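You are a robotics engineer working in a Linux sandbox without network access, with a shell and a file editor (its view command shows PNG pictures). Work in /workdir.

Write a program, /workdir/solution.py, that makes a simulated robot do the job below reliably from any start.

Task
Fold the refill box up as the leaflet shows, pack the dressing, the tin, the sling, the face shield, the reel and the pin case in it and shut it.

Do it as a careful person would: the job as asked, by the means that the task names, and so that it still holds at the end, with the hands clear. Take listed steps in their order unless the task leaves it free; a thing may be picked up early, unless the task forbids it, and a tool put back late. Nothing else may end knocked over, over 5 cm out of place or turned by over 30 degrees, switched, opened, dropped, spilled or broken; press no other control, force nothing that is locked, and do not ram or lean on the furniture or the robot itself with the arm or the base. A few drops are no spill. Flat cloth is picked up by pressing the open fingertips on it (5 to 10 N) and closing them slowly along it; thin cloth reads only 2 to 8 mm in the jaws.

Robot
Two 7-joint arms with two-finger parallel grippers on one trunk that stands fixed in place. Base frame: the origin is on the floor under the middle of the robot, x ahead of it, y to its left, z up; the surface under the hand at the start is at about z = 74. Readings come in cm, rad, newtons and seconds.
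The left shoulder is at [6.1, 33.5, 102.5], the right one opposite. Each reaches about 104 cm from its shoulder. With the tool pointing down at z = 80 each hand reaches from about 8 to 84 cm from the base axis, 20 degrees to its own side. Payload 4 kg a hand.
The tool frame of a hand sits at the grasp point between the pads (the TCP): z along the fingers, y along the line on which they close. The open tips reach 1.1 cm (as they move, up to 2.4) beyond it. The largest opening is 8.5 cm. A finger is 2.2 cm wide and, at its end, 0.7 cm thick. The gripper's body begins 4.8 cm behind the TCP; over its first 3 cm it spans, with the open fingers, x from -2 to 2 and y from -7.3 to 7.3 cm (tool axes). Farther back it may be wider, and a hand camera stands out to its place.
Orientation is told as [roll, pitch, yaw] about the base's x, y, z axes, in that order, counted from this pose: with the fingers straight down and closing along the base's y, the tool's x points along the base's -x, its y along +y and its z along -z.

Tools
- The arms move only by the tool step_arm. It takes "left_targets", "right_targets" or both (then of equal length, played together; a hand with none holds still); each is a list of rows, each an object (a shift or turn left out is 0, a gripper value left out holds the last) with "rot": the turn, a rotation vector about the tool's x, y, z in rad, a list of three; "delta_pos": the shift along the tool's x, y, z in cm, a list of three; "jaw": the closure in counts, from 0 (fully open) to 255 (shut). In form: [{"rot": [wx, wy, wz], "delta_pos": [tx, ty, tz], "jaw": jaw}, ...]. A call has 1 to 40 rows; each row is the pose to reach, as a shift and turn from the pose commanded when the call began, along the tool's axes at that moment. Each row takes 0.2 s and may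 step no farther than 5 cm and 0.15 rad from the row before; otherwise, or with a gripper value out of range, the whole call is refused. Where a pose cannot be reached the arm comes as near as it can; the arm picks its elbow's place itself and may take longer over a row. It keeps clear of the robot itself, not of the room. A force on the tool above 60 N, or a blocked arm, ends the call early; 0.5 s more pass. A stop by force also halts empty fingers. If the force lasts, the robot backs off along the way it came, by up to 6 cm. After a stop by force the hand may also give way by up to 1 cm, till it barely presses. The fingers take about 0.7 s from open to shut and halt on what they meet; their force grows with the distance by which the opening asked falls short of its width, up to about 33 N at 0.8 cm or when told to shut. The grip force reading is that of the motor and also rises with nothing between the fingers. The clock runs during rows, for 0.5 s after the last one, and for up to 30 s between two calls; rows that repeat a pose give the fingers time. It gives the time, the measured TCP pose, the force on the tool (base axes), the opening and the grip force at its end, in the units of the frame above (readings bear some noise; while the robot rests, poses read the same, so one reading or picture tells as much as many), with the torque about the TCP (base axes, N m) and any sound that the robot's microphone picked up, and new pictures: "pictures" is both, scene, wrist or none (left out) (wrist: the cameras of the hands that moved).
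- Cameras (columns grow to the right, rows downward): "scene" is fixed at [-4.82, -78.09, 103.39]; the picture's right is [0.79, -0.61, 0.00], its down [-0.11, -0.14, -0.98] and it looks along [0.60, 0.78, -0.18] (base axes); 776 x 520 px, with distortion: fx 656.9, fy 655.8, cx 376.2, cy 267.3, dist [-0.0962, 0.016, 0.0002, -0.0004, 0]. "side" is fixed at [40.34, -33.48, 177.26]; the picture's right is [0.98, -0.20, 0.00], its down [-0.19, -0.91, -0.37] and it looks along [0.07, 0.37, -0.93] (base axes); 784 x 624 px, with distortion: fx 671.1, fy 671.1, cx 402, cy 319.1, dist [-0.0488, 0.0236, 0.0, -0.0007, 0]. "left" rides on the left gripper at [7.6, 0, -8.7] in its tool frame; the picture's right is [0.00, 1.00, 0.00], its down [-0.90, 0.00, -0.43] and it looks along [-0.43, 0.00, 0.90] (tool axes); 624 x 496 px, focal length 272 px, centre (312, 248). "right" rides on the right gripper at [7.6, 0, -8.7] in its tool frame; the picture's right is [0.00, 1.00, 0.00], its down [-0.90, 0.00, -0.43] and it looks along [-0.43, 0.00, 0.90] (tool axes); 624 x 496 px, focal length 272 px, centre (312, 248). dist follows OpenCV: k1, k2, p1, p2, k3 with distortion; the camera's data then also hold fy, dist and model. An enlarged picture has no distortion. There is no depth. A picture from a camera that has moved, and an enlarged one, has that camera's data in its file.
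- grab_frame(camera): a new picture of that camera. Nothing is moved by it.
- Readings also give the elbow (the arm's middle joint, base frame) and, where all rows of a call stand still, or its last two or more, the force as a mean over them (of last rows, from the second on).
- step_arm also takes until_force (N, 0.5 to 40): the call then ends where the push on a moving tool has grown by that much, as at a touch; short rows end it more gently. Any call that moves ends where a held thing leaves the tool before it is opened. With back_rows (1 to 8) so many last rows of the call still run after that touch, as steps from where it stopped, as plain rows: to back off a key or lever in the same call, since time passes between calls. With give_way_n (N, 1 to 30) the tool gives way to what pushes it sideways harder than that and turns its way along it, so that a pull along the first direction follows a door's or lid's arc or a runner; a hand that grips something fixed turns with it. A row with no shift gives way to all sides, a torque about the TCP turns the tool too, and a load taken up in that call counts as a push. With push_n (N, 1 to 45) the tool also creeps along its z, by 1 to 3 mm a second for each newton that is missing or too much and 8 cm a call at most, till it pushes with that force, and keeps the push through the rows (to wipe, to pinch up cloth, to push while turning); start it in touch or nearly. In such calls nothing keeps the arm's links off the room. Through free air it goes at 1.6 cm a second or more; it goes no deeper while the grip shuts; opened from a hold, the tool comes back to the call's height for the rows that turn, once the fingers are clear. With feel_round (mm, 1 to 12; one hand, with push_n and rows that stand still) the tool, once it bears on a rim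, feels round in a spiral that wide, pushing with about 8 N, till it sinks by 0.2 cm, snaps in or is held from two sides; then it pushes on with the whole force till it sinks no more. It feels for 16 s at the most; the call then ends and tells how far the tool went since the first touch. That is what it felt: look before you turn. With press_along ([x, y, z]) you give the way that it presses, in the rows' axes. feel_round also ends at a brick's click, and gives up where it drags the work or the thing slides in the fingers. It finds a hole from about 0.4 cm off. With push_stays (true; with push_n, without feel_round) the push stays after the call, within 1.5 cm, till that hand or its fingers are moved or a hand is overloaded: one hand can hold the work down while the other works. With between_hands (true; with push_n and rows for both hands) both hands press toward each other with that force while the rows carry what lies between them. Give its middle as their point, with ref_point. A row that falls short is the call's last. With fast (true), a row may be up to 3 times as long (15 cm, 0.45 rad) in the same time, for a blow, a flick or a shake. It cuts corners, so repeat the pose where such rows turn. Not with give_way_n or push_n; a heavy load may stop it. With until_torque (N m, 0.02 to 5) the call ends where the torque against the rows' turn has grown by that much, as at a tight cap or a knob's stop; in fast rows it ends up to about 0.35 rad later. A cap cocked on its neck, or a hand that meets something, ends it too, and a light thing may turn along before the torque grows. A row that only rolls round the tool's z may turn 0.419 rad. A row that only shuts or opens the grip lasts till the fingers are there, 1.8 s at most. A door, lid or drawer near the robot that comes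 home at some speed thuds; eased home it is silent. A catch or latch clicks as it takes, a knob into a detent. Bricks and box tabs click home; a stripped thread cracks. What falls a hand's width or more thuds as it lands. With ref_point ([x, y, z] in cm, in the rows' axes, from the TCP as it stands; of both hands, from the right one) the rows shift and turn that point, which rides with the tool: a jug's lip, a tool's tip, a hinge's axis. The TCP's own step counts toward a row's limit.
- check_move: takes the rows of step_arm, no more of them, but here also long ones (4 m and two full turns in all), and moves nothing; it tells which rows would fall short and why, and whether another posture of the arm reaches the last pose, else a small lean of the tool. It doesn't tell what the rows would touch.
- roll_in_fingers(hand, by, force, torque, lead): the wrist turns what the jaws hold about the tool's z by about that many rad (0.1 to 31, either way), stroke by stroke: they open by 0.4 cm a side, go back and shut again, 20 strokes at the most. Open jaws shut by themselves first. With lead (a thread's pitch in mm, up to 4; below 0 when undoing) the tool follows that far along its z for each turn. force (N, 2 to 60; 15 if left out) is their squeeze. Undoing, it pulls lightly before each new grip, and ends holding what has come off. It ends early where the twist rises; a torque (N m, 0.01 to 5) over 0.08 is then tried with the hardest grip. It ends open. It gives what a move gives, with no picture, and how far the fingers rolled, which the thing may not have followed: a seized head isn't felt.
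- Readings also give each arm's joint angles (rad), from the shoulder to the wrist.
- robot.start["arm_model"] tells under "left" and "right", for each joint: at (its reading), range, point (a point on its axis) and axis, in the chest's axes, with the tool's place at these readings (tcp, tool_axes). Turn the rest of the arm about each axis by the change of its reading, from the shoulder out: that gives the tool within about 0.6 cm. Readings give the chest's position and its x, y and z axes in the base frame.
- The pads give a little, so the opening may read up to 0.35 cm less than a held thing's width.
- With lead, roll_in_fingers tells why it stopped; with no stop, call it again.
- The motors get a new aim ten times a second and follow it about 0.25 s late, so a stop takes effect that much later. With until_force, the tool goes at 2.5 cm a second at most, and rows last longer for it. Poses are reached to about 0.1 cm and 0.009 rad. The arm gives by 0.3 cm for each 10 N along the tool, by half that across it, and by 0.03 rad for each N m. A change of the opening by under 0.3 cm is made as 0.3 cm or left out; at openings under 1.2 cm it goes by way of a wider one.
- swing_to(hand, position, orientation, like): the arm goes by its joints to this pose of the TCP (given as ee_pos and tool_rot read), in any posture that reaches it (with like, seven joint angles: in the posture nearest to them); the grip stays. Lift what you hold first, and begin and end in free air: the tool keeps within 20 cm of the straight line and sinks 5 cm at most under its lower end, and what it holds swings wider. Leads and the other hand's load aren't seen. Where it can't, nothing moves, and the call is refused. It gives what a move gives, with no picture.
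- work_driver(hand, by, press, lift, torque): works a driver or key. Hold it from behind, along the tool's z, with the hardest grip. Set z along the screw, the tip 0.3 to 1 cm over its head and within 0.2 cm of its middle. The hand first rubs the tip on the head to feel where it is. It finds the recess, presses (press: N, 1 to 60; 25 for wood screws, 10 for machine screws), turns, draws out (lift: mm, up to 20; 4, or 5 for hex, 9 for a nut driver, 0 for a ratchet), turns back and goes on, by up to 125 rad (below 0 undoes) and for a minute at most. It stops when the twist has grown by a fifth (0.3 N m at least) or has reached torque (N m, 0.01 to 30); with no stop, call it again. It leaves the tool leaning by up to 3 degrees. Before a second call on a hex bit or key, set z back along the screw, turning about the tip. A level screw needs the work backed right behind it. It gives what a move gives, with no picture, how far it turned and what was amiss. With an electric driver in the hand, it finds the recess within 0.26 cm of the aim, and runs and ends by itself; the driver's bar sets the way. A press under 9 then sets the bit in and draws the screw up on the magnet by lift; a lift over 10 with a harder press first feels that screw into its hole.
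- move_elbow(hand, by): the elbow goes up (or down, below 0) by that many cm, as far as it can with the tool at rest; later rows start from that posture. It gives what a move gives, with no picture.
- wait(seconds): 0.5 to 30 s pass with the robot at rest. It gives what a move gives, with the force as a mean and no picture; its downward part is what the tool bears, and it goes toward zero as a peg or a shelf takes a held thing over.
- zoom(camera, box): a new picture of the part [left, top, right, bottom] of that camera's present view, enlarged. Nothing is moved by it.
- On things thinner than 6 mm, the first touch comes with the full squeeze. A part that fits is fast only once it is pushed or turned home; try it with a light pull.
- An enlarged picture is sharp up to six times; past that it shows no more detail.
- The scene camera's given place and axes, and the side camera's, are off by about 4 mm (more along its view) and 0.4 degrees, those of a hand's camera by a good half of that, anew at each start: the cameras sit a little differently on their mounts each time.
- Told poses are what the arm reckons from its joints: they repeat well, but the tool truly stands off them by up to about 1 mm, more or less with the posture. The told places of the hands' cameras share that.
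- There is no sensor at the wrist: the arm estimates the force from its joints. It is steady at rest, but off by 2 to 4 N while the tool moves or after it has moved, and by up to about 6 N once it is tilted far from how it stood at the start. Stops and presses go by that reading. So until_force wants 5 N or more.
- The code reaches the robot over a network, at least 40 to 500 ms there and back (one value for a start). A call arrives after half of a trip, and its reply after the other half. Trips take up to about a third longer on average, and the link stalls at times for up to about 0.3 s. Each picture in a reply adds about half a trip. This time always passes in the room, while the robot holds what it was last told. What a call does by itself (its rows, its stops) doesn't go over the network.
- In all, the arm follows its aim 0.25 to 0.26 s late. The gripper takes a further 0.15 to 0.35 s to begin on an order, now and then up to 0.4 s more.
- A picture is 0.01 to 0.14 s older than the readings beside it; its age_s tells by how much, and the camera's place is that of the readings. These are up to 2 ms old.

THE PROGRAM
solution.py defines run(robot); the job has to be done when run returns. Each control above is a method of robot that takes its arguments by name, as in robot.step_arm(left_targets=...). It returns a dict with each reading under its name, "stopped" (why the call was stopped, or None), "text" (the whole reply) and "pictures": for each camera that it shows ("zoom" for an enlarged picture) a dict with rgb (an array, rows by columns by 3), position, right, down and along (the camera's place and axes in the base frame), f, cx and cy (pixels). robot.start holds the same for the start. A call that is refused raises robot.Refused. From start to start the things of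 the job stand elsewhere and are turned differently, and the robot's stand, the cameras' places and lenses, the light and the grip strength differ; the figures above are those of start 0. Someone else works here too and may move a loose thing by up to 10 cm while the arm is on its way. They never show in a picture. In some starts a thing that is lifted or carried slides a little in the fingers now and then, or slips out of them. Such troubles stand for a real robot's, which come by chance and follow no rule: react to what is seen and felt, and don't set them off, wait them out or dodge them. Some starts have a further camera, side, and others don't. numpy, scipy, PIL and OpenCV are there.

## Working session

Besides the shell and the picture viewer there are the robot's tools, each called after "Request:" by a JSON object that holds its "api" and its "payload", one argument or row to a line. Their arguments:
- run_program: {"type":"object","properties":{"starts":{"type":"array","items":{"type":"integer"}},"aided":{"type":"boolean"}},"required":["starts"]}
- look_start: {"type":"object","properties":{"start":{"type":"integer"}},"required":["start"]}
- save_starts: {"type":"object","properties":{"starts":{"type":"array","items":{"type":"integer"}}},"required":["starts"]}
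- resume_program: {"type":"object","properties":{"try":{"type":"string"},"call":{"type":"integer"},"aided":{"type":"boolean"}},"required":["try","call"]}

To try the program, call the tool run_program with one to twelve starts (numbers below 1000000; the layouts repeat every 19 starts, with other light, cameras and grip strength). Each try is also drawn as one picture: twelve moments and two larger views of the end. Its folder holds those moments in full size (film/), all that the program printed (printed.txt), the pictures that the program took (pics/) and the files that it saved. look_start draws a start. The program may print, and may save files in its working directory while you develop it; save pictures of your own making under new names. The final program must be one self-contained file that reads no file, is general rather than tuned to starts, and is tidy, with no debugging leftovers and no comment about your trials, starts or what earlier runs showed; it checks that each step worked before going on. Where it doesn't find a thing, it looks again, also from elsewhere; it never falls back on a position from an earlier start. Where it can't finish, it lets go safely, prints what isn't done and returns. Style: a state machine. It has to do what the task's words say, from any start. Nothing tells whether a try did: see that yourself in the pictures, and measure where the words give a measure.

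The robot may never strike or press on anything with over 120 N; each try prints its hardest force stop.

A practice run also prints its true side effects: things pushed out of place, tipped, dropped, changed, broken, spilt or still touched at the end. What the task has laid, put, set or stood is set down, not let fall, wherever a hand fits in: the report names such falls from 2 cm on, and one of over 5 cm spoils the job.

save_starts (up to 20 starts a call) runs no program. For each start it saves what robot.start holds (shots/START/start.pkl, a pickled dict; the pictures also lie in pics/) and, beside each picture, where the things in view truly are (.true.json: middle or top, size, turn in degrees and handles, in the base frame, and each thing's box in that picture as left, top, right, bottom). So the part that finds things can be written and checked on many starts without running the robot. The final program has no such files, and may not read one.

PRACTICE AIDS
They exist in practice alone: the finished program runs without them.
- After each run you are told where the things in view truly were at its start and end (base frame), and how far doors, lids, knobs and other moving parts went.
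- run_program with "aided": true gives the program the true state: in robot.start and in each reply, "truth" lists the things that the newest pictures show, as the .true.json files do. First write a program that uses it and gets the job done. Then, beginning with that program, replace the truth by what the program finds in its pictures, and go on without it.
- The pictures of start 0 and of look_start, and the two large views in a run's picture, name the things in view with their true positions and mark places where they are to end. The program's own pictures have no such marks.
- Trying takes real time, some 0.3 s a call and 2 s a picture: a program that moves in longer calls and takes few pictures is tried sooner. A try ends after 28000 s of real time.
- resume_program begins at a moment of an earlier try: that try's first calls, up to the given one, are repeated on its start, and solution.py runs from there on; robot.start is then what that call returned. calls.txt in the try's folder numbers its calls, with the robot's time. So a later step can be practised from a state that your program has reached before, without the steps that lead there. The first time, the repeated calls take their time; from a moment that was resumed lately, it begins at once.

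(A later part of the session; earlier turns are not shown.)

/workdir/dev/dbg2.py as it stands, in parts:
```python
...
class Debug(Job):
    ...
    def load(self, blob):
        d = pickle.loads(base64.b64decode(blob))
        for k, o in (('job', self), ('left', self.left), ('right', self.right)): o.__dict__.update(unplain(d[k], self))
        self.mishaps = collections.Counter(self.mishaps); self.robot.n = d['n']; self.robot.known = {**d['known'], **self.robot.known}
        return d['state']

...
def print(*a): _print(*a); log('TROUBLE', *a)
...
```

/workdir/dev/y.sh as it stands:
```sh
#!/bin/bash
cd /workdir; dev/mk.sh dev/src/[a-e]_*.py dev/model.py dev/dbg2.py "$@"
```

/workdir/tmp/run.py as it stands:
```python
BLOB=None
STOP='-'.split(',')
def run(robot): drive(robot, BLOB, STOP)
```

```bash
cd /workdir && sed -n 1,360p dev/src/e_job.py
```

```text
# ---------------------------------------------------------------- the job

HOLDS = {            # the point of the box that is pressed, the way the wrist leans, the lean, the opening, the force
    'floor by right': ((-2, -2.3, CARD), (-0.6, -0.8), 30, 6, 34),
    'floor by left': ((3.4, 5.4, CARD), (0.4, 1), 30, 5, 34),
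    'near floor by right': ((-7, -1.3, CARD), (-1, -0.3), 20, 5, 34),
    'lid by right': ((0, 14.1, CARD), (0, -1), 34, 5, 34),
    'front wall by right': ((0, -7.3, 5.3), (0, -1), 50, 4, 15)}
ERECT = {'front wall': 90, 'wall top': 85, 'inner wall': 95, 'near side': 89, 'far side': 89}
GRIP_HEIGHT, CARRY_HEIGHT, SQUEEZE = 1.05, 6.2, 0.3
WALLS = ('near side', 'far side', 'front wall', 'wall top', 'inner wall')
COVER = ('back wall', 'lid', 'flap')
RETRIES = {          # after a mishap in a state: the panels that may stand otherwise, and the state to go on from
    'crease_ears': (tuple(name for name in PANELS if name.endswith('ear')), 'crease_ears'),
    'crease_inner_wall': (WALLS[2:], 'crease_inner_wall'),
    'raise_front_wall': (WALLS[2:], 'raise_front_wall'),
    'raise_near_side': (WALLS[:1], 'raise_near_side'),
    **dict.fromkeys(('stand_walls', 'roll_inner_wall', 'press_tabs'), (WALLS, 'stand_walls')),
    'crease_wings': (('near wing', 'far wing'), 'crease_wings'),
    'crease_flap': (COVER, 'crease_flap'),
    'raise_back_wall': (COVER, 'raise_back_wall'),
    **dict.fromkeys(('pick', 'put', 'check_contents'), (COVER[:2], 'pick')),
    **dict.fromkeys(('tip_lid', 'tuck_flap', 'check_lid'), (COVER, 'tip_lid'))}
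MOST_MISHAPS = 5


class Job:
    """The state machine: each state does one step, checks it and names the next state."""

    def __init__(self, robot):
        self.robot = robot
        readings = dict(robot.start)
        self.left, self.right = Hand(robot, readings, 'left'), Hand(robot, readings, 'right')
        self.left.other, self.right.other = self.right, self.left
        self.camera_errors = {'left': [], 'right': []}
        self.angles = dict.fromkeys(PANELS, 0)
        self.box = self.table = self.held = None
        self.things, self.packed, self.carried = {}, set(), None
        self.mishaps, self.failed = collections.Counter(), None

    def step(self, state):
        """Run one state and tell the next."""
        try:
            return getattr(self, state)()
        except (Trouble, self.robot.Refused) as trouble:
            print(f'{state}: {trouble}')
            self.mishaps[state] += 1
            self.failed = self.failed if state == 'recover' else state
            return 'recover' if self.mishaps[state] <= MOST_MISHAPS else 'give_up'

    # ------------------------------------------------------------ looking

    def picture(self, hand):
        time.sleep(0.2)
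        picture = self.robot.grab_frame(camera=hand.side)['pictures'][hand.side]
        errors = self.camera_errors[hand.side]
        centres, radii = hand.other.balls()
        if self.carried:
            centres, radii = np.vstack([centres, hand.pose.tips()]), np.r_[radii, 3.2]
        view = View(picture, np.median(errors or [np.zeros(4)], axis=0)).read_colours((centres, radii))
        if len(errors) < 7 and hand.opening > OPEN - 0.1:
            error = camera_error(picture, hand.measured())
            view.place(error)
            if view.plain_behind(hand.measured()):
                errors.append(error)
            view.place(np.median(errors or [np.zeros(4)], axis=0))
        return view

    def look(self, hand, *free):
        """Bring the box's frame, and the angles of the named panels, up to date from where the hand is."""
        self.locate([self.picture(hand)], free)
        if self.held and np.linalg.norm(self.box.to_base(self.held[2]) - self.held[1].measured().tips()) > 3:
            raise Trouble('the box is not under the holding hand')

    def locate(self, views, free=()):
        for yaws in (None, range(-30, 31, 3), range(-180, 180, 5)):
            if self.box or yaws and len(yaws) > 30:
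                rough = search_box(views, self.angles, np.add(yaws, self.box.yaw if self.box else 0)) if yaws else self.box
                frame, angles = fit_box(views, rough, self.angles, free)
                share, rim = agreement(views, frame, angles)
                stayed = self.box and self.box.distance(frame) < 1
                if share > (0.78 if stayed else 0.88) and rim > 200:
                    self.box, self.angles = frame, angles
                    return
        raise Trouble('the box is not to be seen as it should be')

    def expect(self, hand, name, least):
        """Look whether a panel has stayed folded by this angle at least."""
        self.look(hand, name)
        if self.angles[name] < least:
            raise Trouble(f'the {name} stands at {self.angles[name]:.0f} degrees')

    # ------------------------------------------------------------ holding and sliding

    def park(self, hand):
        s = 1 if hand is self.left else -1
        place = vec(44, min(self.box.y + s * 26, 52) if self.box else s * 32, TABLE + 23)
        if np.linalg.norm(hand.pose.p - place) > 3:
            hand.travel([Pose(place, TOOL_DOWN, OPEN)], height=18)
            hand.straighten()

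    def make_room(self, hand):
        """Park the other hand unless it is out of the way already."""
        if abs(hand.other.pose.p[1] - self.box.y) < 24 or hand is self.left:
            self.park(hand.other)

    def let_go(self):
        if self.held:
            self.held[1].release()
            self.held = None

    def hold(self, name):
        """Have one hand press the box down on the table, unless it does so already."""
        if self.held and self.held[0] == name:
            return
        hand = self.left if name.endswith('left') else self.right
        self.let_go()
        self.park(hand.other)
        point, toward, lean, width, force = HOLDS[name]

        def above(height, width):
            return camera_up(*self.box.place([edge_at(vec(*point) + height * UP, vec(*toward, 0), lean, width)]))

        hand.travel([above(max(4, 11 - point[2]), OPEN), above(0, width)], either_way=False)
        self.look(hand)
        hand.follow([above(1.2, width)])
        self.touch(hand, point[2])
        self.held = name, hand, vec(*point)
        hand.bear(force)

    def touch(self, hand, height):
        """Lower the hand until its lowest fingertip meets the box, which should be at this height."""
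        touched = hand.feel(-3 * UP, 6)
        pose = hand.measured()
        lowest = pose.tips()[2] - 1.1 * abs(pose.R[2, 0]) - pose.width / 2 * abs(pose.R[2, 1])
        if not touched or abs(lowest - TABLE - height) > 0.7:
            raise Trouble(f'the {hand.side} hand does not find the box under it')

    def slide(self, goal, points):
        """Press fingertips on these points of the box, by hand, and slide it over the table to the goal."""
        def tracks():
            route = self.table.route(footprint(self.angles), self.box, goal)
            return {hand: np.array([f.to_base(vec(*point, CARD)) for f in route]) for hand, point in points.items()}

        self.let_go()
        poses = {}
        for hand, track in tracks().items():
            toward = (hand.arm.shoulder - track) * vec(1, 1, 0)
            lean = np.clip(2 * (np.linalg.norm(toward, axis=1).max() - 64), 6, 40)
            pose = camera_up(edge_at(track[0], toward.mean(0), lean, 0))
            hand.travel([pose.shifted(11 * UP).opened(OPEN)] + [pose.shifted(p - track[0]) for p in track[::3]], either_way=lean < 15)
            poses[hand] = hand.alike(pose).shifted(-track[0])
        self.locate([self.picture(hand) for hand in points])
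        paths = tracks()
        for hand, track in paths.items():
            hand.follow([poses[hand].shifted(track[0] + 1.2 * UP)])
        for hand in paths:
            self.touch(hand, CARD)
        for hand, track in paths.items():
            lead = track[-1] + 0.7 * unit(track[-1] - track[-2])       # the arm trails by its give
            paths[hand] = [hand.pose.shifted(p - track[0] - 0.7 * UP) for p in (track[0], *track, lead, lead)]
        move_together(paths)
        move_together({hand: [hand.pose.shifted(z * UP).opened(OPEN * (z > 2)) for z in (1, 4, 7, 10, 12, 12)] for hand in paths})
        self.box = goal
        self.locate([self.picture(hand) for hand in points])

    # ------------------------------------------------------------ folding one panel

    def finger(self, hinge, out, x, z, width=OPEN):
        """The pose with the outer fingertip's inner edge x out from a hinge and z above the table."""
        return self.box.place([finger_at(hinge + out * x + UP * z, leaning(out, 4), out, width)])[0]

    def lift(self, hand, hinge, out, length, preload, angle, then=(), clear=0.8):
        """Lift a flat panel by its edge: a fingertip on the table presses the edge toward the hinge and rises.

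        Returns the finger's pose as a function of its place, corrected by what the touches told."""
        at = functools.partial(self.finger, hinge, out)
        hand.travel([at(length + clear, 12), at(length + clear, 1.2), *(at(*place) for place in then)])
        self.look(hand)
        hand.follow([at(length + clear, 7), at(length + clear, 1.2), at(length + 0.8, 1.2)])
        above, outward = hand.pose.p, self.box.axes @ out
        if not hand.feel(-2.2 * UP):
            raise Trouble('no table is felt beside the panel')
        floor = 1.22 + (hand.pose.p - above)[2]
        if abs(floor) > 0.6:
            raise Trouble('something lies in the way beside the panel')
        for more in (0, 3, 5):
            x, low = length - 0.085 * (preload + more), floor - 0.15 - more / 30
            hand.follow([at(length + 0.8, low), at(x, low), at(x, low)])
            for _ in range(2):
                missing = preload + more - hand.force @ outward
                if missing > 1.5:
                    x -= min(0.7, 0.12 * missing)
                    hand.follow([at(x, low)] * 2)
            moved = hand.measured().p - above
            edge, rise = 0.8 + moved @ outward, 1.22 + moved[2] - floor
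            if hand.force @ outward > preload - 5 and abs(edge) < 1 and rise < 0.15:
                hand.follow([at(x - length + length * cos(a), floor + length * sin(a) - a / 200)
                             for a in np.linspace(0, angle, int(angle / 11) + 2)[1:]])
                if angle > 60 or hand.force @ outward > 0.3 * preload:
                    return lambda x, z, width=OPEN: at(x + edge, z + floor, width)
            elif rise < 0.1:                                                # the edge stands off the table already
                return lambda x, z, width=OPEN: at(x, z + floor, width)
            hand.follow([hand.pose.shifted(UP), at(length + 1, 1.2 + (hand.pose.p - above)[2] + 1), at(length + 1, floor + 0.1)])
        raise Trouble('the fingertip slips off the edge of the panel')

    def raise_panel(self, hand, hinge, out, length, preload, angle, then, width=OPEN, first=40):
        """Lift a panel, get behind it, push it up to an angle and go on through the places that follow."""
        at = self.lift(hand, hinge, out, length, preload, first, then[-1:])
        back = [at(length * cos(first) + 1, length * sin(first)), at(length + 0.5, 1.2), at(length + 0.4, 0.1)]
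        up = [at(length * cos(a) - 0.7, max(0.1, length * sin(a) - 1), np.interp(a, [40, 85], [OPEN, width]))
              for a in np.arange(15, angle + 1, 11)]
        hand.follow(back)
        hand.follow(up + [at(*place) for place in then])
        return at

    def crease(self, hand, name, hinge, out, length, preload, dwell, least):
        """Fold a panel right over, so that it springs back to stand about upright."""
        def arc(a, radius=min(length - 0.9, 4)):
            return radius * cos(a), radius * sin(a) + 0.25, 5

        over = [arc(a) for a in np.linspace(112, 176, 6)] + [arc(176)] * dwell
        at = self.raise_panel(hand, hinge, out, length, preload, 92, over, width=5)
        hand.follow([at(*arc(a)) for a in (140, 105, 70)] + [at(*arc(70, 7)), at(4, 14)])
        self.angles[name] = 90
        self.expect(hand, name, least)

    def raise_side(self, hand, end, y):
        """Push a side upright; the finger stays against it."""
        out = ENDS[end] * EX
        return self.raise_panel(hand, out * SIDE_HINGE + y * EY, out, 5, 13, 70, [(0.4, 4)] + [(-0.3, 4)] * 3)

    # ------------------------------------------------------------ the states

    def survey(self):
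        """Find the box, and the room that the table leaves for it."""
        self.park(self.right)
        views = []
        for x, y, z in ((56, 20, 104), (34, 20, 108), (42, 36, 108), (46, 4, 108)):
            self.left.travel([Pose(vec(x, y, z), TOOL_DOWN, OPEN)], height=24, either_way=False)
            self.left.straighten()
            views.append(self.picture(self.left))
            with contextlib.suppress(Trouble):
                if len(views) > 1:
                    self.locate(views)
                    break
        else:
            raise Trouble('the box is not found')
        self.table = Table(views, [self.box.to_base(corners) for corners in folded(self.angles)])
        for hand in (self.left, self.right):
            hand.walls[1:] = [(vec(1, 0, -0.35), self.table.leaflet - 0.35 * TABLE)]
        return 'place'

    def place(self):
        """Slide the blank to where the hands can get at all its panels."""
        outline = np.vstack([footprint(self.angles), vec(0, -19.5, 0)])
        goal = self.table.spot(outline, max(47, self.table.edge + 19), 16)

        def strain(points):
            left, right = (np.array([f.to_base(vec(*point, 0)) for f in (self.box, goal)]) for point in points.values())
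            reach = np.linalg.norm([left - self.left.arm.shoulder, right - self.right.arm.shoulder] * vec(1, 1, 0), axis=2)
            return sum(np.maximum(excess, 0).sum() for excess in (
                reach - 64, 5 * (28 - reach), 5 * (self.table.edge + 3 - right[:, 0]), 2 * (right[:, 1] - left[:, 1] + 10)))

        for _ in range(5):
            if self.box.distance(goal) < 1.8:
                return 'crease_ears'
            self.slide(goal, min(({self.left: (-12 * s, 21), self.right: (13 * s, -10)} for s in (1, -1)), key=strain))
        raise Trouble('the blank does not follow the hands')

    def crease_ears(self):
        for side, end in (('far', 'front'), ('far', 'back'), ('near', 'back'), ('near', 'front')):
            name = f'{side} {end} ear'
            if self.angles[name] < 68:
                hand = self.right if name == 'near front ear' else self.left
                self.hold(f'floor by {hand.other.side}')
                hinge = vec(ENDS[side] * (13.8 if end == 'back' else 12.9), ENDS[end] * EAR_HINGE, 0)
                self.crease(hand, name, hinge, ENDS[end] * EY, 5.78, 8, 0, 68)
        return 'crease_inner_wall'

    def crease_inner_wall(self):
        """Bend the inner wall over. A push on its edge, toward the hinge, makes it bend at its own crease."""
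        right = self.right

        def on_edge(angle, radius, width=4):
            point = vec(0, -13.14 - radius * cos(angle), 0.46 + radius * sin(angle))
            return self.box.place([tips_at(point, leaning(-EY, np.interp(angle, [50, 120], [42, 0])), EX, width)])[0]

        self.hold('floor by left')
        at = self.lift(right, vec(0, -12.9, 0), -EY, 5.05, 12, 70)
        right.follow([at(4, 4.4), at(6.5, 3.5), at(6.5, 7)])
        arc = [on_edge(angle, 4.35) for angle in range(35, 146, 10)]
        right.travel([on_edge(35, 7), *arc], height=7)
        right.follow([on_edge(32, 5.5), *arc, on_edge(160, 3.6)] + [on_edge(180, 3.6)] * 6, step=0.5, angle=0.08)
        right.follow([on_edge(angle, 3.4) for angle in (150, 120)], step=1.5)
        right.follow([right.pose.shifted(self.box.axes @ vec(0, y, z)) for y, z in ((-2.5, 0.5), (-4.5, 1), (-4.5, 6))], step=2)
        right.travel([self.finger(vec(-2.5, -WALL_HINGE, 0), -EY, 6, 12)])
        self.angles.update({'wall top': 8, 'inner wall': 84})
        self.expect(right, 'inner wall', 70)
        return 'raise_front_wall'

    def raise_front_wall(self):
        """Leave the front wall standing aslant, so that a finger can get under it."""
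        self.hold('floor by left')
        at = self.lift(self.right, vec(-2.5, -WALL_HINGE, 0), -EY, 5.2, 12, 68)
        self.right.follow([at(6.5, 4), at(7, 9), at(5, 14)])
        self.angles['front wall'] = 35
        self.look(self.right, 'front wall')
        return 'raise_near_side'

    def raise_near_side(self):
        self.hold('floor by left')
        at = self.raise_side(self.right, 'near', -1)
        self.right.follow([at(4.6, 3.6), at(4.6, 9), at(4, 14)])
        self.angles['near side'] = 46
        self.expect(self.right, 'near side', 30)
        return 'stand_walls'

    def corner(self, x, y, z, way, lean, width):
        """The pose with a corner of one fingertip at this point of the box; that finger lies the given way from the other."""
        out = heading(-way)
        return self.box.place([finger_at(vec(x, y, z) - 1.1 * np.cross(UP, out), leaning(out, lean), out, width)])[0]

    def stand_walls(self):
        """The left hand stands astride the far side; one finger of the right stands the near side and the front wall up."""
        left, right, corner = self.left, self.right, self.corner
        self.hold('near floor by right')
        self.raise_side(left, 'far', 4.5)
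        astride, = self.box.place([finger_at(vec(11.15, 5.2, 1.6), -UP, heading(35), OPEN)])
        left.follow([astride], step=0.7, angle=0.08)
        self.touch(left, CARD)
        left.bear(40)
        self.let_go()
        self.held = 'astride', left, self.box.to_local(left.measured().tips())
        self.angles['far side'] = 85
        right.travel([corner(-9, -13.3, 13, 60, 9, OPEN), corner(-11, -13.3, 1, 60, 9, OPEN), corner(-5, -7.5, 0.7, 90, 0, 0)])
        self.look(right, 'front wall')
        under = [corner(x, -13.3, z, 60, 9, OPEN) for x, z in ((-11, 1), (-10, 1), (-8.6, 1.8), (-7.2, 2.1), (-6.2, 2.1), (-6.2, 1.2))]
        up = [corner(x, y, z, 60, lean, width) for x, y, z, lean, width in (
            (-6.3, -12.2, 1.7, 9, OPEN), (-6.3, -10.9, 3, 5, OPEN), (-7.1, -9.4, 3.6, 2, 6.8), (-8.3, -7.0, 3.7, 0, 4.2))]
        square = [corner(-8.2, -7.0, 3.9, 60, 22, 7.5), corner(-7, -7.1, 3.8, 90, 38, 5.5)]
        right.travel(under + up + square)
        right.follow(under[1:], step=1)
        for pose in up + square:
            right.follow(blend(right.pose, pose, 7) + [pose])
        return 'roll_inner_wall'

    def roll_inner_wall(self):
        """The upper finger rolls the inner wall over the ears, until the jaws hold all three layers flat together."""
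        right = self.right
        self.left.heard = right.heard = ''
        for z, lean, width in ((3.7, 40, 4.8), (3.2, 25, 4.2), (2.5, 15, 3.6), (1.4, 4, 3), (0.7, 0, 2.6), (0.7, 0, 0)):
            pose = self.corner(-7, -7.3, z, 90, lean, width)
            right.follow(blend(right.pose, pose, 5) + [pose])
        for _ in range(4):
            if right.opening < 1.15:
                break
            for z, lean in ((1.5, 12), (0.8, 0)):
```

```bash
cd /workdir && sed -n 360,700p dev/src/e_job.py; cat dev/r.sh dev/g.sh dev/seg.sh; ls dev dev/src
```

```text
            for z, lean in ((1.5, 12), (0.8, 0)):
                right.follow([self.corner(-7, -7.5, z, 90, lean, 0)] * 2, angle=0.05)
        if not 0.6 < right.opening < 1.6:
            raise Trouble('the inner wall has not rolled in')
        return 'press_tabs'

    def press_tabs(self):
        """Press the wall's top down and inward, which sends the tabs into their slots."""
        left, right = self.left, self.right
        self.let_go()
        left.shift(vec(0.5, 0, 6))
        over, = self.box.place([tips_at(vec(6, -7.5, 6.5), leaning(EX, 20), EX, 0)])
        left.travel([over.shifted(2 * UP), over], height=10)
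        left.follow([over])
        self.touch(left, 5.5)
        left.shift(-0.4 * UP)
        left.bear(44, self.box.axes @ unit(vec(0, 0.6, -1)))
        shut = right.pose
        for pull in (0.6, 1, 0.2):
            right.follow([shut.shifted(-pull * self.box.axes[:, 1]).opened(1.3)] * 12)
            if 'click' in left.heard + right.heard:
                break
            right.follow([shut] * 6)
        right.wait(2)
        right.follow([shut.opened(1.5)] * 3)
        left.release()
        left.follow([left.pose.shifted(vec(2, 2, 8)).opened(OPEN)])
        right.follow([right.pose.opened(3)] * 3 + [right.pose.shifted(8 * UP).opened(3), right.pose.shifted(14 * UP).opened(OPEN)])
        if 'click' not in left.heard + right.heard:
            raise Trouble('the tabs have not clicked')
        self.angles.update(ERECT)
        self.expect(right, 'front wall', 78)
        return 'bring_box'

    def bring_box(self):
        """Slide the box up to the tray."""
        goal = self.table.spot(np.vstack([footprint(self.angles), vec(-9, -10, 0), vec(9, -10, 0)]), max(47, self.table.edge + 17), 12)
        for _ in range(4):
            if self.box.distance(goal) < 2.5:
                return 'crease_wings'
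            self.slide(goal, {self.left: (0, 23), self.right: (0, 1)})
        raise Trouble('the box does not follow the hands')

    def crease_wings(self):
        for side in ('far', 'near'):
            if self.angles[f'{side} wing'] < 75:
                self.hold('lid by right')
                self.crease(self.left, f'{side} wing', vec(ENDS[side] * WING_HINGE, 21.8, 0), ENDS[side] * EX, 4.1, 13, 8, 75)
        return 'crease_flap'

    def crease_flap(self):
        """Fold the flap only so far that it will still spring against the inner wall and hold the lid shut."""
        if self.angles['flap'] < 35:
            self.hold('lid by right')
            at = self.raise_panel(self.left, FLAP_HINGE * EY, EY, FLAP, 13, 81, [(-0.5, 3)] * 9)
            self.left.follow([at(3.2, 2.5), at(3.2, 6), at(3, 14)])
            self.angles['flap'] = 50
            self.expect(self.left, 'flap', 35)
        return 'raise_back_wall'

    def raise_back_wall(self):
        """Take the lid by its flap and swing it up with the back wall."""
        left = self.left
        self.hold('front wall by right')

        def at(angle, lean, width):
            along = leaning(-EY, lean)
            return self.box.place([tips_at(on_lid(angle, 0, LID) - 1.5 * along, along, EY, width)])[0]

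        def swing():
            return [at(angle, max(0, 0.68 * (angle - 20)), 0) for angle in (*range(10, 91, 10), 97)]

        left.travel([at(0, 0, OPEN).shifted(11 * UP), at(0, 0, 7), *swing()])
        self.look(left, 'flap')
        left.follow([at(0, 0, 7).shifted(5 * UP), at(0, 0, 7)] + [at(0, 0, 0)] * 6, step=2)
        if not 0.05 < left.opening < 0.7:
            raise Trouble('the flap is not between the fingers')
        left.follow(swing() + swing()[-1:] * 8, step=2, carrying=True)
        left.follow([at(angle, 0.8 * (angle - 35), 0) for angle in (85, 70, 55)] + [at(55, 16, 5)] * 3, step=2)
        left.follow([at(55, 16, 5).shifted(6 * UP), at(55, 0, OPEN).shifted(10 * UP + 6 * self.box.axes[:, 1])])
        self.angles['back wall'] = 37
        self.expect(left, 'back wall', 20)
        self.let_go()
        return 'pick'

    # ------------------------------------------------------------ packing

    def spot_things(self, view):
        """Note where the things in the view lie; tells which were seen."""
        seen = {name: frame for name, thing in THINGS.items() if (frame := find_thing(view, thing))}
        self.things.update(seen)
        return seen

    def lies_packed(self, name):
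        """Whether a thing lies on the box's floor, clear of where the wings and the flap will go."""
        frame = self.things[name]
        frame = Frame(frame.x, frame.y, self.box.yaw) if THINGS[name].hue is None else frame
        x, y, _ = self.box.to_local(frame.to_base(block(THINGS[name].size))).T
        return np.abs(x).max() < 10 and y.min() > -5.9 and y.max() < 6.6

    def search(self, name):
        """Look for a thing from one place after another."""
        tray, box = self.table.tray, self.box.origin
        places = [tray + vec(*by, 0) for by in ((0, 0), (9, 5), (-9, -5), (0, -12))] + [box, (tray + box) / 2, box + vec(9, -6, 0)]
        for place in [self.things[name].origin] + places if name in self.things else places:
            hand = self.left if place[1] > 14 else self.right
            toward = (hand.arm.shoulder - place) * vec(1, 1, 0)
            with contextlib.suppress(Trouble):
                self.make_room(hand)
                hand.travel([Pose(place + 21 * UP + unit(toward) * max(0, np.linalg.norm(toward) - 66), TOOL_DOWN, OPEN)], height=21)
                if name in self.spot_things(self.picture(hand)):
                    return
        raise Trouble(f'the {name} is not found')

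    def grip(self, frame, lean, width, height=0):
        """The pose that has a thing in this frame between the jaws, lifted by a height."""
        pose = tips_at(vec(0, 0, GRIP_HEIGHT + 1.1 * abs(sin(lean)) + height), leaning(EX, lean), EY, 4)
        return frame.place([pose.opened(width)])[0]

    def seat(self, name):
        return Frame(*self.box.to_base(THINGS[name].place)[:2], self.box.yaw)

    def facing(self, name):
        """The frame in which a thing is gripped. The reel is taken where its neighbours leave most room."""
        frame = self.things[name]
        if THINGS[name].hue is not None:
            return frame
        others = [other.origin for other in self.things.values() if other is not frame]
        frames = [Frame(frame.x, frame.y, self.box.yaw + more) for more in (0, 30, -30, 60, -60, 90)]
        return max(frames, key=lambda f: min([6] + [np.linalg.norm(f.to_base(s * 3 * EY) - p) for s in (-1, 1) for p in others]))

    def porter(self, name):
        """A hand, and a lean of it, that reaches both the thing and its place in the box."""
        for lean in (0, 12, -12, 25, -25):
            for hand in (self.right, self.left):
                ends = [[self.grip(frame, way, OPEN, height) for way in ways for height in (0, 11)]
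                        for frame, ways in ((self.facing(name), [lean]), (self.seat(name), [-abs(lean)]))]
                if all(hand.reaches(poses) for poses in ends):
                    return hand, lean
        raise Trouble(f'the {name} is out of reach')

    def pick(self):
        """Take the next thing that is not in the box yet."""
        name = next((name for name in THINGS if name not in self.packed), None)
        if name is None:
            return 'check_contents'
        width = THINGS[name].size[1]
        if name not in self.things:
            self.search(name)
        for _ in range(4):
            hand, lean = self.porter(name)
            aim = self.facing(name)
            self.make_room(hand)
            hand.travel([self.grip(aim, lean, OPEN, 11), self.grip(aim, lean, OPEN)])
            if name not in self.spot_things(self.picture(hand)):
                self.search(name)
            elif np.linalg.norm(self.things[name].origin - aim.origin) < 1.5:
                break
        else:
            raise Trouble(f'the {name} does not lie still')
        frame = self.facing(name)
        frame = Frame(frame.x, frame.y, aim.yaw + wrap(frame.yaw - aim.yaw, 180))
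        hand.follow([self.grip(frame, lean, width + 1.7, height) for height in (6, 2.2)])
        self.settle(hand, self.grip(frame, lean, width + 1.7), 0.5)
        self.carried = name, hand, lean
        for opening in (width + 0.15, width - SQUEEZE):         # a thing that is nearly square may lie the other way round
            hand.follow([hand.pose.opened(opening)] * 4)
            if hand.grips:
                break
        else:
            raise Trouble(f'the {name} is not between the fingers')
        hand.shift(CARRY_HEIGHT * UP, step=2.5, carrying=True)
        return 'put'

    def settle(self, hand, goal, slack):
        """Lower the hand to a pose, or until it meets something no more than the slack above it."""
        for _ in range(3):
            if not hand.feel(goal.p - hand.pose.p, 6) or hand.pose.p[2] - goal.p[2] < slack:
                return
            hand.shift(0.3 * UP)
        raise Trouble(f'something lies in the way of the {hand.side} hand')

    def put(self):
        """Set the carried thing down at its place in the box."""
        name, hand, lean = self.carried
        width = hand.pose.width

        def at(height):
            return self.grip(self.seat(name), -abs(lean), width, height)

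        hand.travel([at(CARRY_HEIGHT), at(0)], height=9, either_way=not lean, carrying=True)
        self.look(hand)
        hand.follow([at(CARRY_HEIGHT), at(1)], step=2.5, carrying=True)
        self.settle(hand, at(-0.9), 1.9)
        hand.follow([hand.pose.opened(width + 1)] * 4)
        self.carried = None
        hand.follow([hand.pose.shifted(6 * UP), hand.pose.shifted(12 * UP).opened(OPEN)])
        view = self.picture(hand)
        self.locate([view])
        if name not in self.spot_things(view):
            self.search(name)
        if not self.lies_packed(name):
            raise Trouble(f'the {name} does not lie in its place')
        self.packed.add(name)
        return 'pick'

    def check_contents(self):
        self.things = {name: self.seat(name) for name in THINGS}
        hand = self.right
        self.make_room(hand)
        hand.travel([Pose(self.box.to_base(vec(-2, -4, 19)), TOOL_DOWN, OPEN)], height=17)
        view = self.picture(hand)
        self.locate([view])
        for name in THINGS.keys() - self.spot_things(view).keys():
            self.search(name)
        self.packed = set(filter(self.lies_packed, THINGS))
        if len(self.packed) < len(THINGS):
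            raise Trouble('not all things lie in the box')
        return 'tip_lid'

    # ------------------------------------------------------------ shutting

    def cage(self, lean):
        """The pose with one finger behind the upright back wall; the other presses the lid down as the lean lessens."""
        return self.box.place([finger_at(vec(0, 7.87, 3.8), leaning(EY, lean), EY, OPEN)])[0]

    def tip_lid(self):
        """Push the lid up and over from behind, and end with the back wall and the lid between the open fingers."""
        left = self.left
        self.hold('front wall by right')

        def edge(wall, lid, radius, lean, roll=0):
            along, rear = leaning(EY, lean), vec(0, cos(lean), -sin(lean))
            point = on_lid(wall, lid, min(radius, 14.4), CARD / 2) + along * max(0, radius - 14.4) + 1.1 * rear
            return tips_at(point, along, EX * cos(roll) + rear * sin(roll), 0.6)

        def flat(lid, radius, lean):
            point = on_lid(90, lid, radius, CARD / 2) + 0.75 * vec(0, cos(lean), -sin(lean)) * (lid < 90 - lean)
            return finger_at(point, leaning(EY, lean), -EY, OPEN)

        up = [edge(*place) for place in ((22, 2, 16.8, 12), (38, 4, 16.8, 12), (55, 7, 16.6, 12), (72, 10, 12.5, 16),
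                                         (88, 13, 11.5, 20), (90, 25, 10, 26))]
        over = [edge(90, 30, 9.5, 28, 45), edge(90, 35, 9, 30, 90)]
        over += blend(over[-1], flat(40, 8.5, 33), 8) + [flat(52, 7.8, 35)]
        behind, up, over = (self.box.place(poses) for poses in ([edge(22, 0, 16.8, 12).shifted(1.5 * EY)], up, over))
        left.travel(behind + up + over + [self.cage(10)], height=24)
        left.follow(up, step=2)
        left.follow(over + [self.cage(35), self.cage(33)], step=1)
        return 'tuck_flap'

    def tuck_flap(self):
        """The right fingertips steer the flap in behind the front wall while the left hand brings the lid down."""
        left, right = self.left, self.right

        def tips(y, z, lean=35):
            return self.box.place([tips_at(vec(0, y - 1.1 * cos(lean), z - 1.1 * sin(lean)), leaning(-EY, lean), EX, 4)])[0]

        right.release(0.25)
        self.held = None
        right.follow([right.pose.shifted(-7 * right.pose.R[:, 2]), tips(-12, 12), tips(-8.2, 11)])
        right.follow([tips(-7.7, 9.3), tips(-7, 8.4), tips(-5.7, 7.8)], step=0.6)
        for lean, places in ((27.5, [(-5.9, 6.8), (-6, 6.5, 25)]), (22, [(-6.15, 6.5, 25)]), (19, [(-6.35, 6.5, 25)]), (16, [])):
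            left.follow([self.cage(lean)], angle=0.04)
            if places:
                right.follow([tips(*place) for place in places], step=0.6, angle=0.06)
        right.follow([tips(-9, 7.5), tips(-16, 14)], step=2)
        left.follow([self.cage(9)] + [self.cage(7)] * 20, angle=0.04)
        left.follow([left.pose.shifted(self.box.axes @ vec(0, 0.5, z)) for z in (0.8, 1.8)], step=0.3)
        left.shift(12 * UP, step=2)
        return 'check_lid'

    def check_lid(self):
        self.angles.update({'back wall': 90, 'lid': 90, 'flap': 90})
        self.park(self.left)
        self.right.travel([Pose(self.box.to_base(vec(3, -5, 19)), TOOL_DOWN, OPEN)], height=17, either_way=False)
        self.look(self.right, 'back wall', 'lid')
        if self.angles['back wall'] + self.angles['lid'] < 172:
            raise Trouble('the lid is not shut')
        self.park(self.right)
        return None

    # ------------------------------------------------------------ after a mishap

    def set_back(self):
        """If the carried thing is still between the fingers, set it down where it was taken, or else where the hand is."""
        (name, hand, lean), width = self.carried, self.carried[1].pose.width
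        if hand.grips:
            with contextlib.suppress(Trouble, self.robot.Refused):
                if np.linalg.norm((hand.pose.p - self.things[name].origin)[:2]) > 2:
                    hand.travel([self.grip(self.facing(name), lean, width, CARRY_HEIGHT)], height=9, carrying=True)
            hand.feel(UP * (TABLE + 1 - hand.pose.p[2]), 6)
        self.carried = None
        del self.things[name]

    def clear_hands(self):
        """Let go of everything and raise the hands; the one that holds the box down goes last."""
        for hand in (self.left, self.right):
            hand.pose = hand.pose if hand.bearing else hand.measured()
        with contextlib.suppress(Trouble, self.robot.Refused):
            if self.carried:
                self.set_back()
        for hand in sorted((self.left, self.right), key=lambda hand: bool(hand.bearing)):
            with contextlib.suppress(Trouble, self.robot.Refused):
                hand.release()
                if hand.pose.p[2] < TABLE + 15:
                    loose = hand.pose.opened(min(hand.opening + 1.2, OPEN))
                    hand.follow([loose] * 3 + [loose.shifted(-3 * loose.R[:, 2]), loose.shifted(UP * (TABLE + 17 - loose.p[2]))], step=2)
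        self.held = self.carried = None

    def recover(self):
        """Clear the hands, see from several places how the box stands now, and go on from the state that fits."""
        self.clear_hands()
        panels, state = RETRIES.get(self.failed, ((), self.failed))
        if state != 'survey':
            self.park(self.right)
            views = []
            for way in np.array([0, 120, 240]) + 40 * self.mishaps['recover']:
                with contextlib.suppress(Trouble):
                    self.left.travel([Pose(self.box.to_base(vec(3, 4, 24)) + 10 * heading(way), TOOL_DOWN, OPEN)], height=22)
                views.append(self.picture(self.left))
            self.locate(views, panels)
        return state

    def give_up(self):
        self.clear_hands()
        undone = ['folding the box up'] * (self.angles['back wall'] < 20)
        undone += [f'packing the {name}' for name in THINGS if name not in self.packed]
        print('Not done:', ', '.join(undone + ['shutting the box']))
        return None


def run(robot):
    job, state = Job(robot), 'survey'
    while state:
        state = job.step(state)
#!/bin/bash
# r.sh <snapshot pkl or -> <stop states, comma separated, or -> [extra py file]
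cd /workdir
{ if [ "$1" = - ]; then echo "BLOB=None"; else echo "BLOB='$(base64 -w0 $1)'"; fi
  echo "STOP='$2'.split(',')"; echo "def run(robot): drive(robot, BLOB, STOP)"; } > tmp/run.py
dev/y.sh tmp/run.py $3
#!/bin/bash
# short log of all starts of a run: troubles, weak or wrong looks, key states
cd /workdir; n=${1:-$(ls runs | tail -1 | cut -c1-3)}
for d in runs/${n}_*; do echo "== $d"; python3 - $d <<'P'
import sys,re,numpy as np
n=0
for l in open(sys.argv[1]+'/log.txt'):
    l=re.sub(r'\s+',' ',l).replace('[ ','[').replace(' ]',']').replace('e=[0. 0. 0.] ','')
    m=re.match(r'\[(\d+)\]',l); n=int(m[1]) if m else n
    if 'LOOK' in l:
        e=re.search(r'err \[(.*?)\] (\S+) (\d+)',l)
        if e:
            v=np.abs(np.array(e[1].split(),float)); bad=v[:2].max()>.45 or v[2]>1.6 or float(e[2])<.88
            bad|=any(abs(float(a)-float(b))>12 for a,b in re.findall(r'=(-?\d+)\((-?\d+)\)',l) if b not in('-0',))
            if bad: print(l[:150])
    elif 'STATE' in l:
        if re.search('STATE (raise_front|roll|press|bring|tip_lid|tuck|check_lid|end|recover)',l): print(re.sub(r' (LBE|RBE|LFE|RFE)=(8[5-9]|9[0-3])| (LLW|RLW)=9[2-6]','',l)[:130])
    elif 'THINGS' in l:
        bad=[f'{a}={b}' for a,b in re.findall(r'(\w+) ?=\[(.*?)\]',l) if np.abs(np.array(b.split(),float)*[1,1,.06]).max()>.6]
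        if bad: print(f'[{n}] THINGS',*bad)
    elif re.search('TROUBLE|EXC|Error|File',l) or (l.startswith(' (') and 'held thing' not in l and 'click' not in l): print(f'[{n}]',l[:170])
P
done; date
#!/bin/bash
# seg.sh <run dir> <from> <to> [width]
awk -v a=$2 -v b=$3 '{ if (match($0,/^\[[0-9]+\]/)) {n=substr($0,2,RLENGTH-2)+0}; if (n>=a && n<=b) print }' /workdir/runs/$1/log.txt | grep -v "held thing left" | sed -E 's/e=\[0. 0. 0.\] //g; s/  */ /g; s/\[ /[/g; s/ \]/]/g; s/(LBE|RBE|LFE|RFE)=(8[5-9]|9[0-3]) //g; s/ t=[0-9]+//; s/ g=0//; s/ (LLW|RLW)=9[3-5]//g' | cut -c1-${4:-200}
dev:
base.py
dbg.py
dbg2.py
e1.py
e10.py
e11.py
e12.py
e13.py
e14.py
e15.py
e16.py
e17.py
e18.py
e19.py
e2.py
e20.py
e21.py
e22.py
e23.py
e3.py
e4.py
e5.py
e6.py
e7.py
e8.py
e9.py
f1.py
fake.py
g.sh
l.sh
layouts.py
lib.py
m.sh
mk.sh
model.py
noway.py
ops.py
prim.py
r.sh
rect.py
seg.sh
sheet.py
src
v.py
x.sh
y.sh

dev/src:
a_geom.py
b_hand.py
c_box.py
d_eyes.py
e_job.py
```

```bash
cd /workdir && cat dev/y.sh dev/dbg2.py dev/lib.py dev/noway.py tmp/it.py tmp/items.py; ls runs | tail -12; ls shots
```

```text
#!/bin/bash
cd /workdir; dev/mk.sh dev/src/[a-e]_*.py dev/model.py dev/dbg2.py "$@"


# ---- development only
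import pickle, base64, traceback
np.set_printoptions(precision=2, suppress=True, linewidth=200)
_log = open('log.txt', 'w')
_print = print
def log(*a): _print(*a, file=_log, flush=True)
TRUE_NAME = lambda n: n.replace('near', 'left').replace('far', 'right').replace('flap', 'lid flap').replace('wing', 'lid wing')
def lowest(h):
    p = h.measured(h.opening); return p.tips()[2] - 1.1 * abs(p.R[2, 0]) - p.width / 2 * abs(p.R[2, 1]) - TABLE
class Spy:
    def __init__(s, robot, n=0):
        s.r = robot; s.start = robot.start; s.Refused = robot.Refused; s.n = n; s.truth = robot.start.get('truth'); s.last = dict(robot.start); s.known = {}; s.note(); s.cams = {}
        if 'arm_model' not in s.start: s.start = {**s.start, **MODEL}
    def note(s):
        for x in s.truth or []: s.known[x['name'].replace('refill box ', '')] = dict(x, n=s.n)
    def __getattr__(s, name):
        def f(**kw):
            r = getattr(s.r, name)(**kw); s.n += 1; s.last.update(r); s.reply = r
            if r.get('truth'): s.truth = r['truth']; s.note()
            ex = [l for l in r['text'].split('\n') if not l.startswith(('time', 'left_', 'right_', 'chest', 'left joints', 'right joints')) and 'times; it has' not in l and 'force on the tool changed' not in l and l.strip() and name not in ('zoom', 'grab_frame')]
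            if ex: log('      (%d %s)' % (s.n, name), ' / '.join(ex)[:200])
            return r
        return f
    def angles(s):
        if 'refill box' not in s.known: return ''
        ab = lambda k: ''.join(w[0] for w in k.split()).upper(); b = s.known['refill box']
        t = ' '.join(f"{ab(k)}={v['now']:.0f}" for k, v in sorted(s.known.items()) if 'now' in v and abs(v['now']) > .5 and v['n'] >= b['n'])
        return t + f" box={b['centre'][0]},{b['centre'][1]},{b['yaw']:.0f}" + (f",z{b['centre'][2]},t{b['tilt']}" if b['tilt'] else '')
    def show(s, tag, *hands):
        log(f"[{s.n}] {tag} t={s.last['time']:.0f}", *(f"|{h.side[0]} e={h.measured().p - h.pose.p} F={h.force} w={h.opening:.2f} g={h.readings[h.side + '_grasp_force']:.0f} z={lowest(h):.2f}" for h in hands), s.angles())
    def snap(s, P, half=65, cam='scene'):
        if cam not in s.cams: s.cams[cam] = (s.r.start.get('pictures') or {}).get(cam) or s.grab_frame(camera=cam)['pictures'][cam]
        c = s.cams[cam]; d = P - np.array(c['position']); z = d @ c['along']; u = c['f'] * (d @ c['right']) / z + c['cx']; v = c['f'] * (d @ c['down']) / z + c['cy']
        H, Wd = c['rgb'].shape[:2]; hv = half * H / Wd; u = np.clip(u, half, Wd - half); v = np.clip(v, hv, H - hv)
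        s.zoom(camera=cam, box=[int(u - half), int(v - hv), int(u + half), int(v + hv)])
VERBOSE = True; SNAP = None
_follow = Hand.follow
def follow(self, poses, *a, **k):
    try: return _follow(self, poses, *a, **k)
    finally:
        if SNAP and VERBOSE and SNAP[0](self): self.robot.snap(Debug.job.box.to_base(SNAP[1]), SNAP[2])
        if VERBOSE: self.robot.show('  ' + '/'.join(f.name for f in traceback.extract_stack()[-3:-1]), self)
Hand.follow = follow
_agree = agreement
def agreement(*a):
    r = _agree(*a); Debug.agreed = r
    if r[0] < .88 or r[1] < 200: log('     weak fit %.2f %d' % r, vec(a[1].x, a[1].y, a[1].yaw))
    return r
def plain(x):
    if isinstance(x, Hand): return ('#hand', x.side)
    if isinstance(x, (Frame, Pose, Table)): return ('#' + type(x).__name__, plain(x.__dict__))
    if isinstance(x, dict): return {k: plain(v) for k, v in x.items()}
    if isinstance(x, (list, tuple)): return type(x)(plain(v) for v in x)
    return x
def unplain(x, job):
    if isinstance(x, tuple) and x and isinstance(x[0], str) and x[0].startswith('#'):
        if x[0] == '#hand': return getattr(job, x[1])
        o = object.__new__(globals()[x[0][1:]]); o.__dict__.update(unplain(x[1], job)); return o
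    if isinstance(x, dict): return {k: unplain(v, job) for k, v in x.items()}
    if isinstance(x, (list, tuple)): return type(x)(unplain(v, job) for v in x)
    return x
class Debug(Job):
    def picture(self, hand):
        v = super().picture(hand); S = self.robot; p = dict(S.reply['pictures'][hand.side]); p['rgb'] = cv2.imencode('.png', p['rgb'])[1]
        pickle.dump(dict(picture=p, side=hand.side, error=np.median(self.camera_errors[hand.side] or [np.zeros(4)], axis=0), balls=(lambda c, r: (np.vstack([c, hand.pose.tips()]), np.r_[r, 3.2]) if self.carried else (c, r))(*hand.other.balls()), pose=plain(hand.measured()), opening=hand.opening,
                         box=self.box and (self.box.x, self.box.y, self.box.yaw), angles=dict(self.angles), known=S.known, by=[f.name for f in traceback.extract_stack()[-4:-1]]), open('v%03d.pkl' % S.n, 'wb'))
        return v
    def locate(self, views, free=()):
        super().locate(views, free); S = self.robot; t = S.known.get('refill box'); b = self.box
        log(f'[{S.n}] LOOK', vec(b.x, b.y, b.yaw), 'err', vec(b.x - t['centre'][0], b.y - t['centre'][1], b.yaw - t['yaw']) if t else '', '%.2f %d' % self.agreed,
            *(f"{n}={self.angles[n]:.0f}({S.known.get(TRUE_NAME(n), {}).get('now', np.nan):.0f})" for n in free))
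    def save(self, state):
        skip = ('robot', 'left', 'right', 'readings', 'arm', 'other', 'kin')
        d = {k: plain({a: b for a, b in o.__dict__.items() if a not in skip}) for k, o in (('job', self), ('left', self.left), ('right', self.right))}
        pickle.dump(dict(d, state=state, n=self.robot.n, known=self.robot.known), open('s%03d.pkl' % self.robot.n, 'wb'))
        self.robot.show('STATE ' + state)
    def load(self, blob):
        d = pickle.loads(base64.b64decode(blob))
        for k, o in (('job', self), ('left', self.left), ('right', self.right)): o.__dict__.update(unplain(d[k], self))
        self.mishaps = collections.Counter(self.mishaps); self.robot.n = d['n']; self.robot.known = {**d['known'], **self.robot.known}
        return d['state']

def drive(robot, blob=None, stop=(), state=None, prepare=None):
    j = Debug(Spy(robot)); first = j.load(blob) if blob else 'survey'; state = state or first
    Debug.job = j
    if prepare: prepare(j)
    try:
        while state:
            j.save(state)
            if state in stop: break
            state = j.step(state) if hasattr(j, 'step') else getattr(j, state)()
        else: j.save('end')
    except Exception:
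        log(traceback.format_exc(limit=-3)); j.robot.show('EXC', j.left, j.right)
    return j
_travel = Hand.travel
def travel(self, work, *a, **k):
    try: return _travel(self, work, *a, **k)
    except Trouble as e:
        if 'no free way' in str(e):
            pickle.dump(dict(readings={k: v for k, v in self.readings.items() if k not in ('pictures', 'truth')}, side=self.side, work=plain(list(work)), pose=plain(self.pose), other=plain(self.other.pose), walls=self.walls, a=a, k=k), open('noway%03d.pkl' % self.robot.n, 'wb'))
        raise
Hand.travel = travel
def print(*a): _print(*a); log('TROUBLE', *a)
_spot = Job.spot_things
def spot(self, view):
    seen = _spot(self, view); K = self.robot.known
    log(f'[{self.robot.n}] THINGS', *(f"{n[:4]}={vec(f.x - K[n]['centre'][0], f.y - K[n]['centre'][1], wrap(f.yaw - K[n]['yaw'], 180) * (n != 'reel')).round(1)}" if n in K else f'{n[:4]}@{vec(f.x, f.y, f.yaw).round(1)}' for n, f in seen.items()))
    return seen
Job.spot_things = spot
import glob
for f in sorted(glob.glob('/workdir/dev/src/[a-d]_*.py')): exec(compile(open(f).read(), f, 'exec'))
import pickle, json, sys
np.set_printoptions(precision=2, suppress=True, linewidth=200)
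def truth0(k):
    d={}
    for f in sorted(glob.glob(f'/workdir/shots/{k}/pics/*.true.json')):
        for x in json.load(open(f))['things']: d[x['name']]=x
    return d
def overlay(v, solids=(), ch='card'):
    a=np.clip(v.rgb*200./np.percentile(v.rgb,90),0,255).astype('u1')[...,::-1].copy()
    b=cv2.cvtColor(np.clip(getattr(v,ch)*120+128,0,255).astype('u1'),cv2.COLOR_GRAY2BGR)
    for s in solids:
        h=cv2.convexHull(np.round(np.clip(v.project(s),-3000,3000)*16).astype(np.int32))
        cv2.polylines(b,[h],True,(0,0,255),1,cv2.LINE_AA,4)
    return np.hstack([a,b])
def sheet(ims, cols, w, path='/workdir/tmp/a.png'):
    ims=[cv2.resize(i,(w,int(w*i.shape[0]/i.shape[1])),interpolation=cv2.INTER_AREA) for i in ims]
    while len(ims)%cols: ims.append(ims[0]*0)
    cv2.imwrite(path,np.vstack([np.hstack(ims[i:i+cols]) for i in range(0,len(ims),cols)]))
def load(f):
    d=pickle.load(open(f,'rb')); p=dict(d['picture']); p['rgb']=cv2.imdecode(p['rgb'],1)
    return View(p,d['error']).read_colours(d['balls']),d
def bright(v): return np.clip(v.rgb*200./np.percentile(v.rgb,90),0,255).astype('u1')[...,::-1].copy()
exec(open('/workdir/dev/lib.py').read())
d=pickle.load(open(sys.argv[1],'rb')); R=d['readings']
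H={s:Hand(None,R,s) for s in ('left','right')}; H['left'].other,H['right'].other=H['right'],H['left']
h=H[d['side']]; P=lambda x: Pose(**x[1]); h.pose=P(d['pose']); h.other.pose=P(d['other']); work=[P(x) for x in d['work']]; h.walls=d['walls']
print(h.side,'at',h.pose.p,h.joints,'other',h.other.pose.p,h.other.joints,'first',work[0].p,work[0].R[:,2],'last',work[-1].p)
for poses in (work,[q.flipped() for q in work]):
    for lw in (0,1):
        path=h.flight(poses[0],d['k'].get('height',12),lw,0*UP); q=h.joints; g=[]
        for i,p in enumerate(path[1:-1:2]+poses):
            q0=q; q=h.arm.solve(p,q)
            if q is None: print('  fail at',i-len(path[1:-1:2]),p.p,q0); break
            g.append(gap(h.arm.balls(p,q),h.other.balls()))
        print(len(path),np.round(g,0),q)
exec(open('/workdir/dev/lib.py').read())
ims=[]
for f in sys.argv[1:]:
    v,d=load(f); a=bright(v)
    for n,t in THINGS.items():
        fr,q=(find_reel if t.hue is None else find_block)(v,t)
        if fr and q>.5:
            px=v.project(fr.to_base(block(t.size))); cv2.polylines(a,[cv2.convexHull(px.astype(np.int32))],True,(0,0,255) if q>.8 else (255,0,0),1); cv2.putText(a,'%s %.2f'%(n[:4],q),tuple(px.min(0).astype(int)),0,.45,(255,255,255),1)
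    cv2.putText(a,f[5:],(3,14),0,.6,(0,0,255),1); ims.append(a[:380])
sheet(ims,2,624)
import sys; sys.path.insert(0,'dev')
from lib import *
res=collections.defaultdict(list); t0=time.time()
for s in range(19):
    st=pickle.load(open(f'shots/{s}/start.pkl','rb')); T=truth0(s)
    for cam in ('right','left'):
        pic=st['pictures'][cam]
        R=Rotation.from_euler('xyz', st[cam+'_tool_rot']).as_matrix()@TOOL_DOWN
        err=camera_error(pic,Pose(np.array(st[cam+'_ee_pos']),R,OPEN))
        v=View(pic,err if np.abs(err).max()<.8 else 0*err).read_colours((np.array([[0,0,-500.]]),np.array([1.])))
        for n,th in THINGS.items():
            t=T[n]; px=v.project(Frame(*t['centre'][:2],t['yaw']).to_base(block(th.size)))
            vis= px.min()>0 and px[:,0].max()<623 and px[:,1].max()<292
            f,q=(find_reel if th.hue is None else find_block)(v,th)
            e=vec(f.x-t['centre'][0],f.y-t['centre'][1],wrap(f.yaw-t['yaw'],180)*(th.hue is not None)) if f else vec(99,99,99)
            if vis and (q<.8 or np.abs(e[:2]).max()>.6 or abs(e[2])>5) or (not vis and q>.7 and np.abs(e[:2]).max()>.6): print(s,cam,n,vis,'%.2f'%q,e,px.mean(0))
            if vis: res[n].append([q,*np.abs(e)])
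for n,r in res.items(): print(n,len(r),np.median(r,0),np.min(r,0)[0],np.percentile(r,90,axis=0))
print(time.time()-t0)
065_start0
065_start10
066_start0
066_start10
067_start10
068_start10
069_start2
069_start3
069_start4
069_start5
069_start6
069_start7
0
1
10
11
12
13
14
15
16
17
18
2
3
4
5
6
7
8
9
```

```bash
cd /workdir && python3 tmp/it.py runs/069_start2/v289.pkl runs/069_start5/v230.pkl runs/069_start4/v312.pkl $(ls runs/069_start5/v*.pkl | tail -3); python3 - <<'P'
import json,glob
for k in (5,6,18):
    d={}
    for f in sorted(glob.glob(f'/workdir/shots/{k}/pics/*.true.json')):
        for x in json.load(open(f))['things']: d[x['name']]=x
    print(k)
    for n,x in d.items():
        if 'refill box ' not in n: print('  ',n,x.get('centre'),x.get('size'),x.get('yaw'))
P
```

```text
5
   refill box [46.8, 22.5, 74.1] [21.3, 15.3, 0.3] -16.0
   dressing [50.6, -3.7, 75.3] [6.6, 4.4, 1.8] -14.0
   tin [41.5, -1.1, 75.3] [5.8, 4.0, 1.8] -21.0
   sling [48.3, -12.0, 75.4] [5.6, 3.8, 2.0] -11.0
   face shield [45.9, -20.2, 75.3] [5.0, 4.6, 1.9] -19.0
   reel [39.2, -9.4, 75.2] [4.2, 4.2, 1.7] -18.0
   pin case [36.9, -17.7, 75.2] [5.0, 3.4, 1.7] -15.0
   refill tray [43.7, -10.7, 74.6] [20.0, 28.0, 1.3] -16.0
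6
   refill box [59.9, 40.0, 74.1] [21.3, 15.3, 0.3] 1.0
   dressing [43.3, -9.2, 75.3] [6.6, 4.4, 1.8] 142.0
   tin [50.4, -15.2, 75.3] [5.8, 4.0, 1.8] 135.0
   sling [48.8, -2.6, 75.4] [5.6, 3.8, 2.0] 145.0
   face shield [54.3, 4.0, 75.3] [5.0, 4.6, 1.9] 137.0
   reel [56.0, -8.7, 75.2] [4.2, 4.2, 1.7] 138.0
   pin case [61.5, -2.1, 75.2] [5.0, 3.4, 1.7] 141.0
   refill tray [52.4, -5.6, 74.6] [20.0, 28.0, 1.3] 140.0
18
   refill box [48.2, 36.1, 74.1] [21.3, 15.3, 0.3] -36.0
   dressing [62.7, -6.4, 75.3] [6.6, 4.4, 1.8] -98.0
   tin [64.4, 2.9, 75.3] [5.8, 4.0, 1.8] -105.0
   sling [54.2, -4.9, 75.4] [5.6, 3.8, 2.0] -95.0
   face shield [45.8, -3.3, 75.3] [5.0, 4.6, 1.9] -103.0
   reel [55.9, 4.4, 75.2] [4.2, 4.2, 1.7] -102.0
   pin case [47.4, 5.9, 75.2] [5.0, 3.4, 1.7] -99.0
   refill tray [55.1, -0.2, 74.6] [20.0, 28.0, 1.3] -100.0
```

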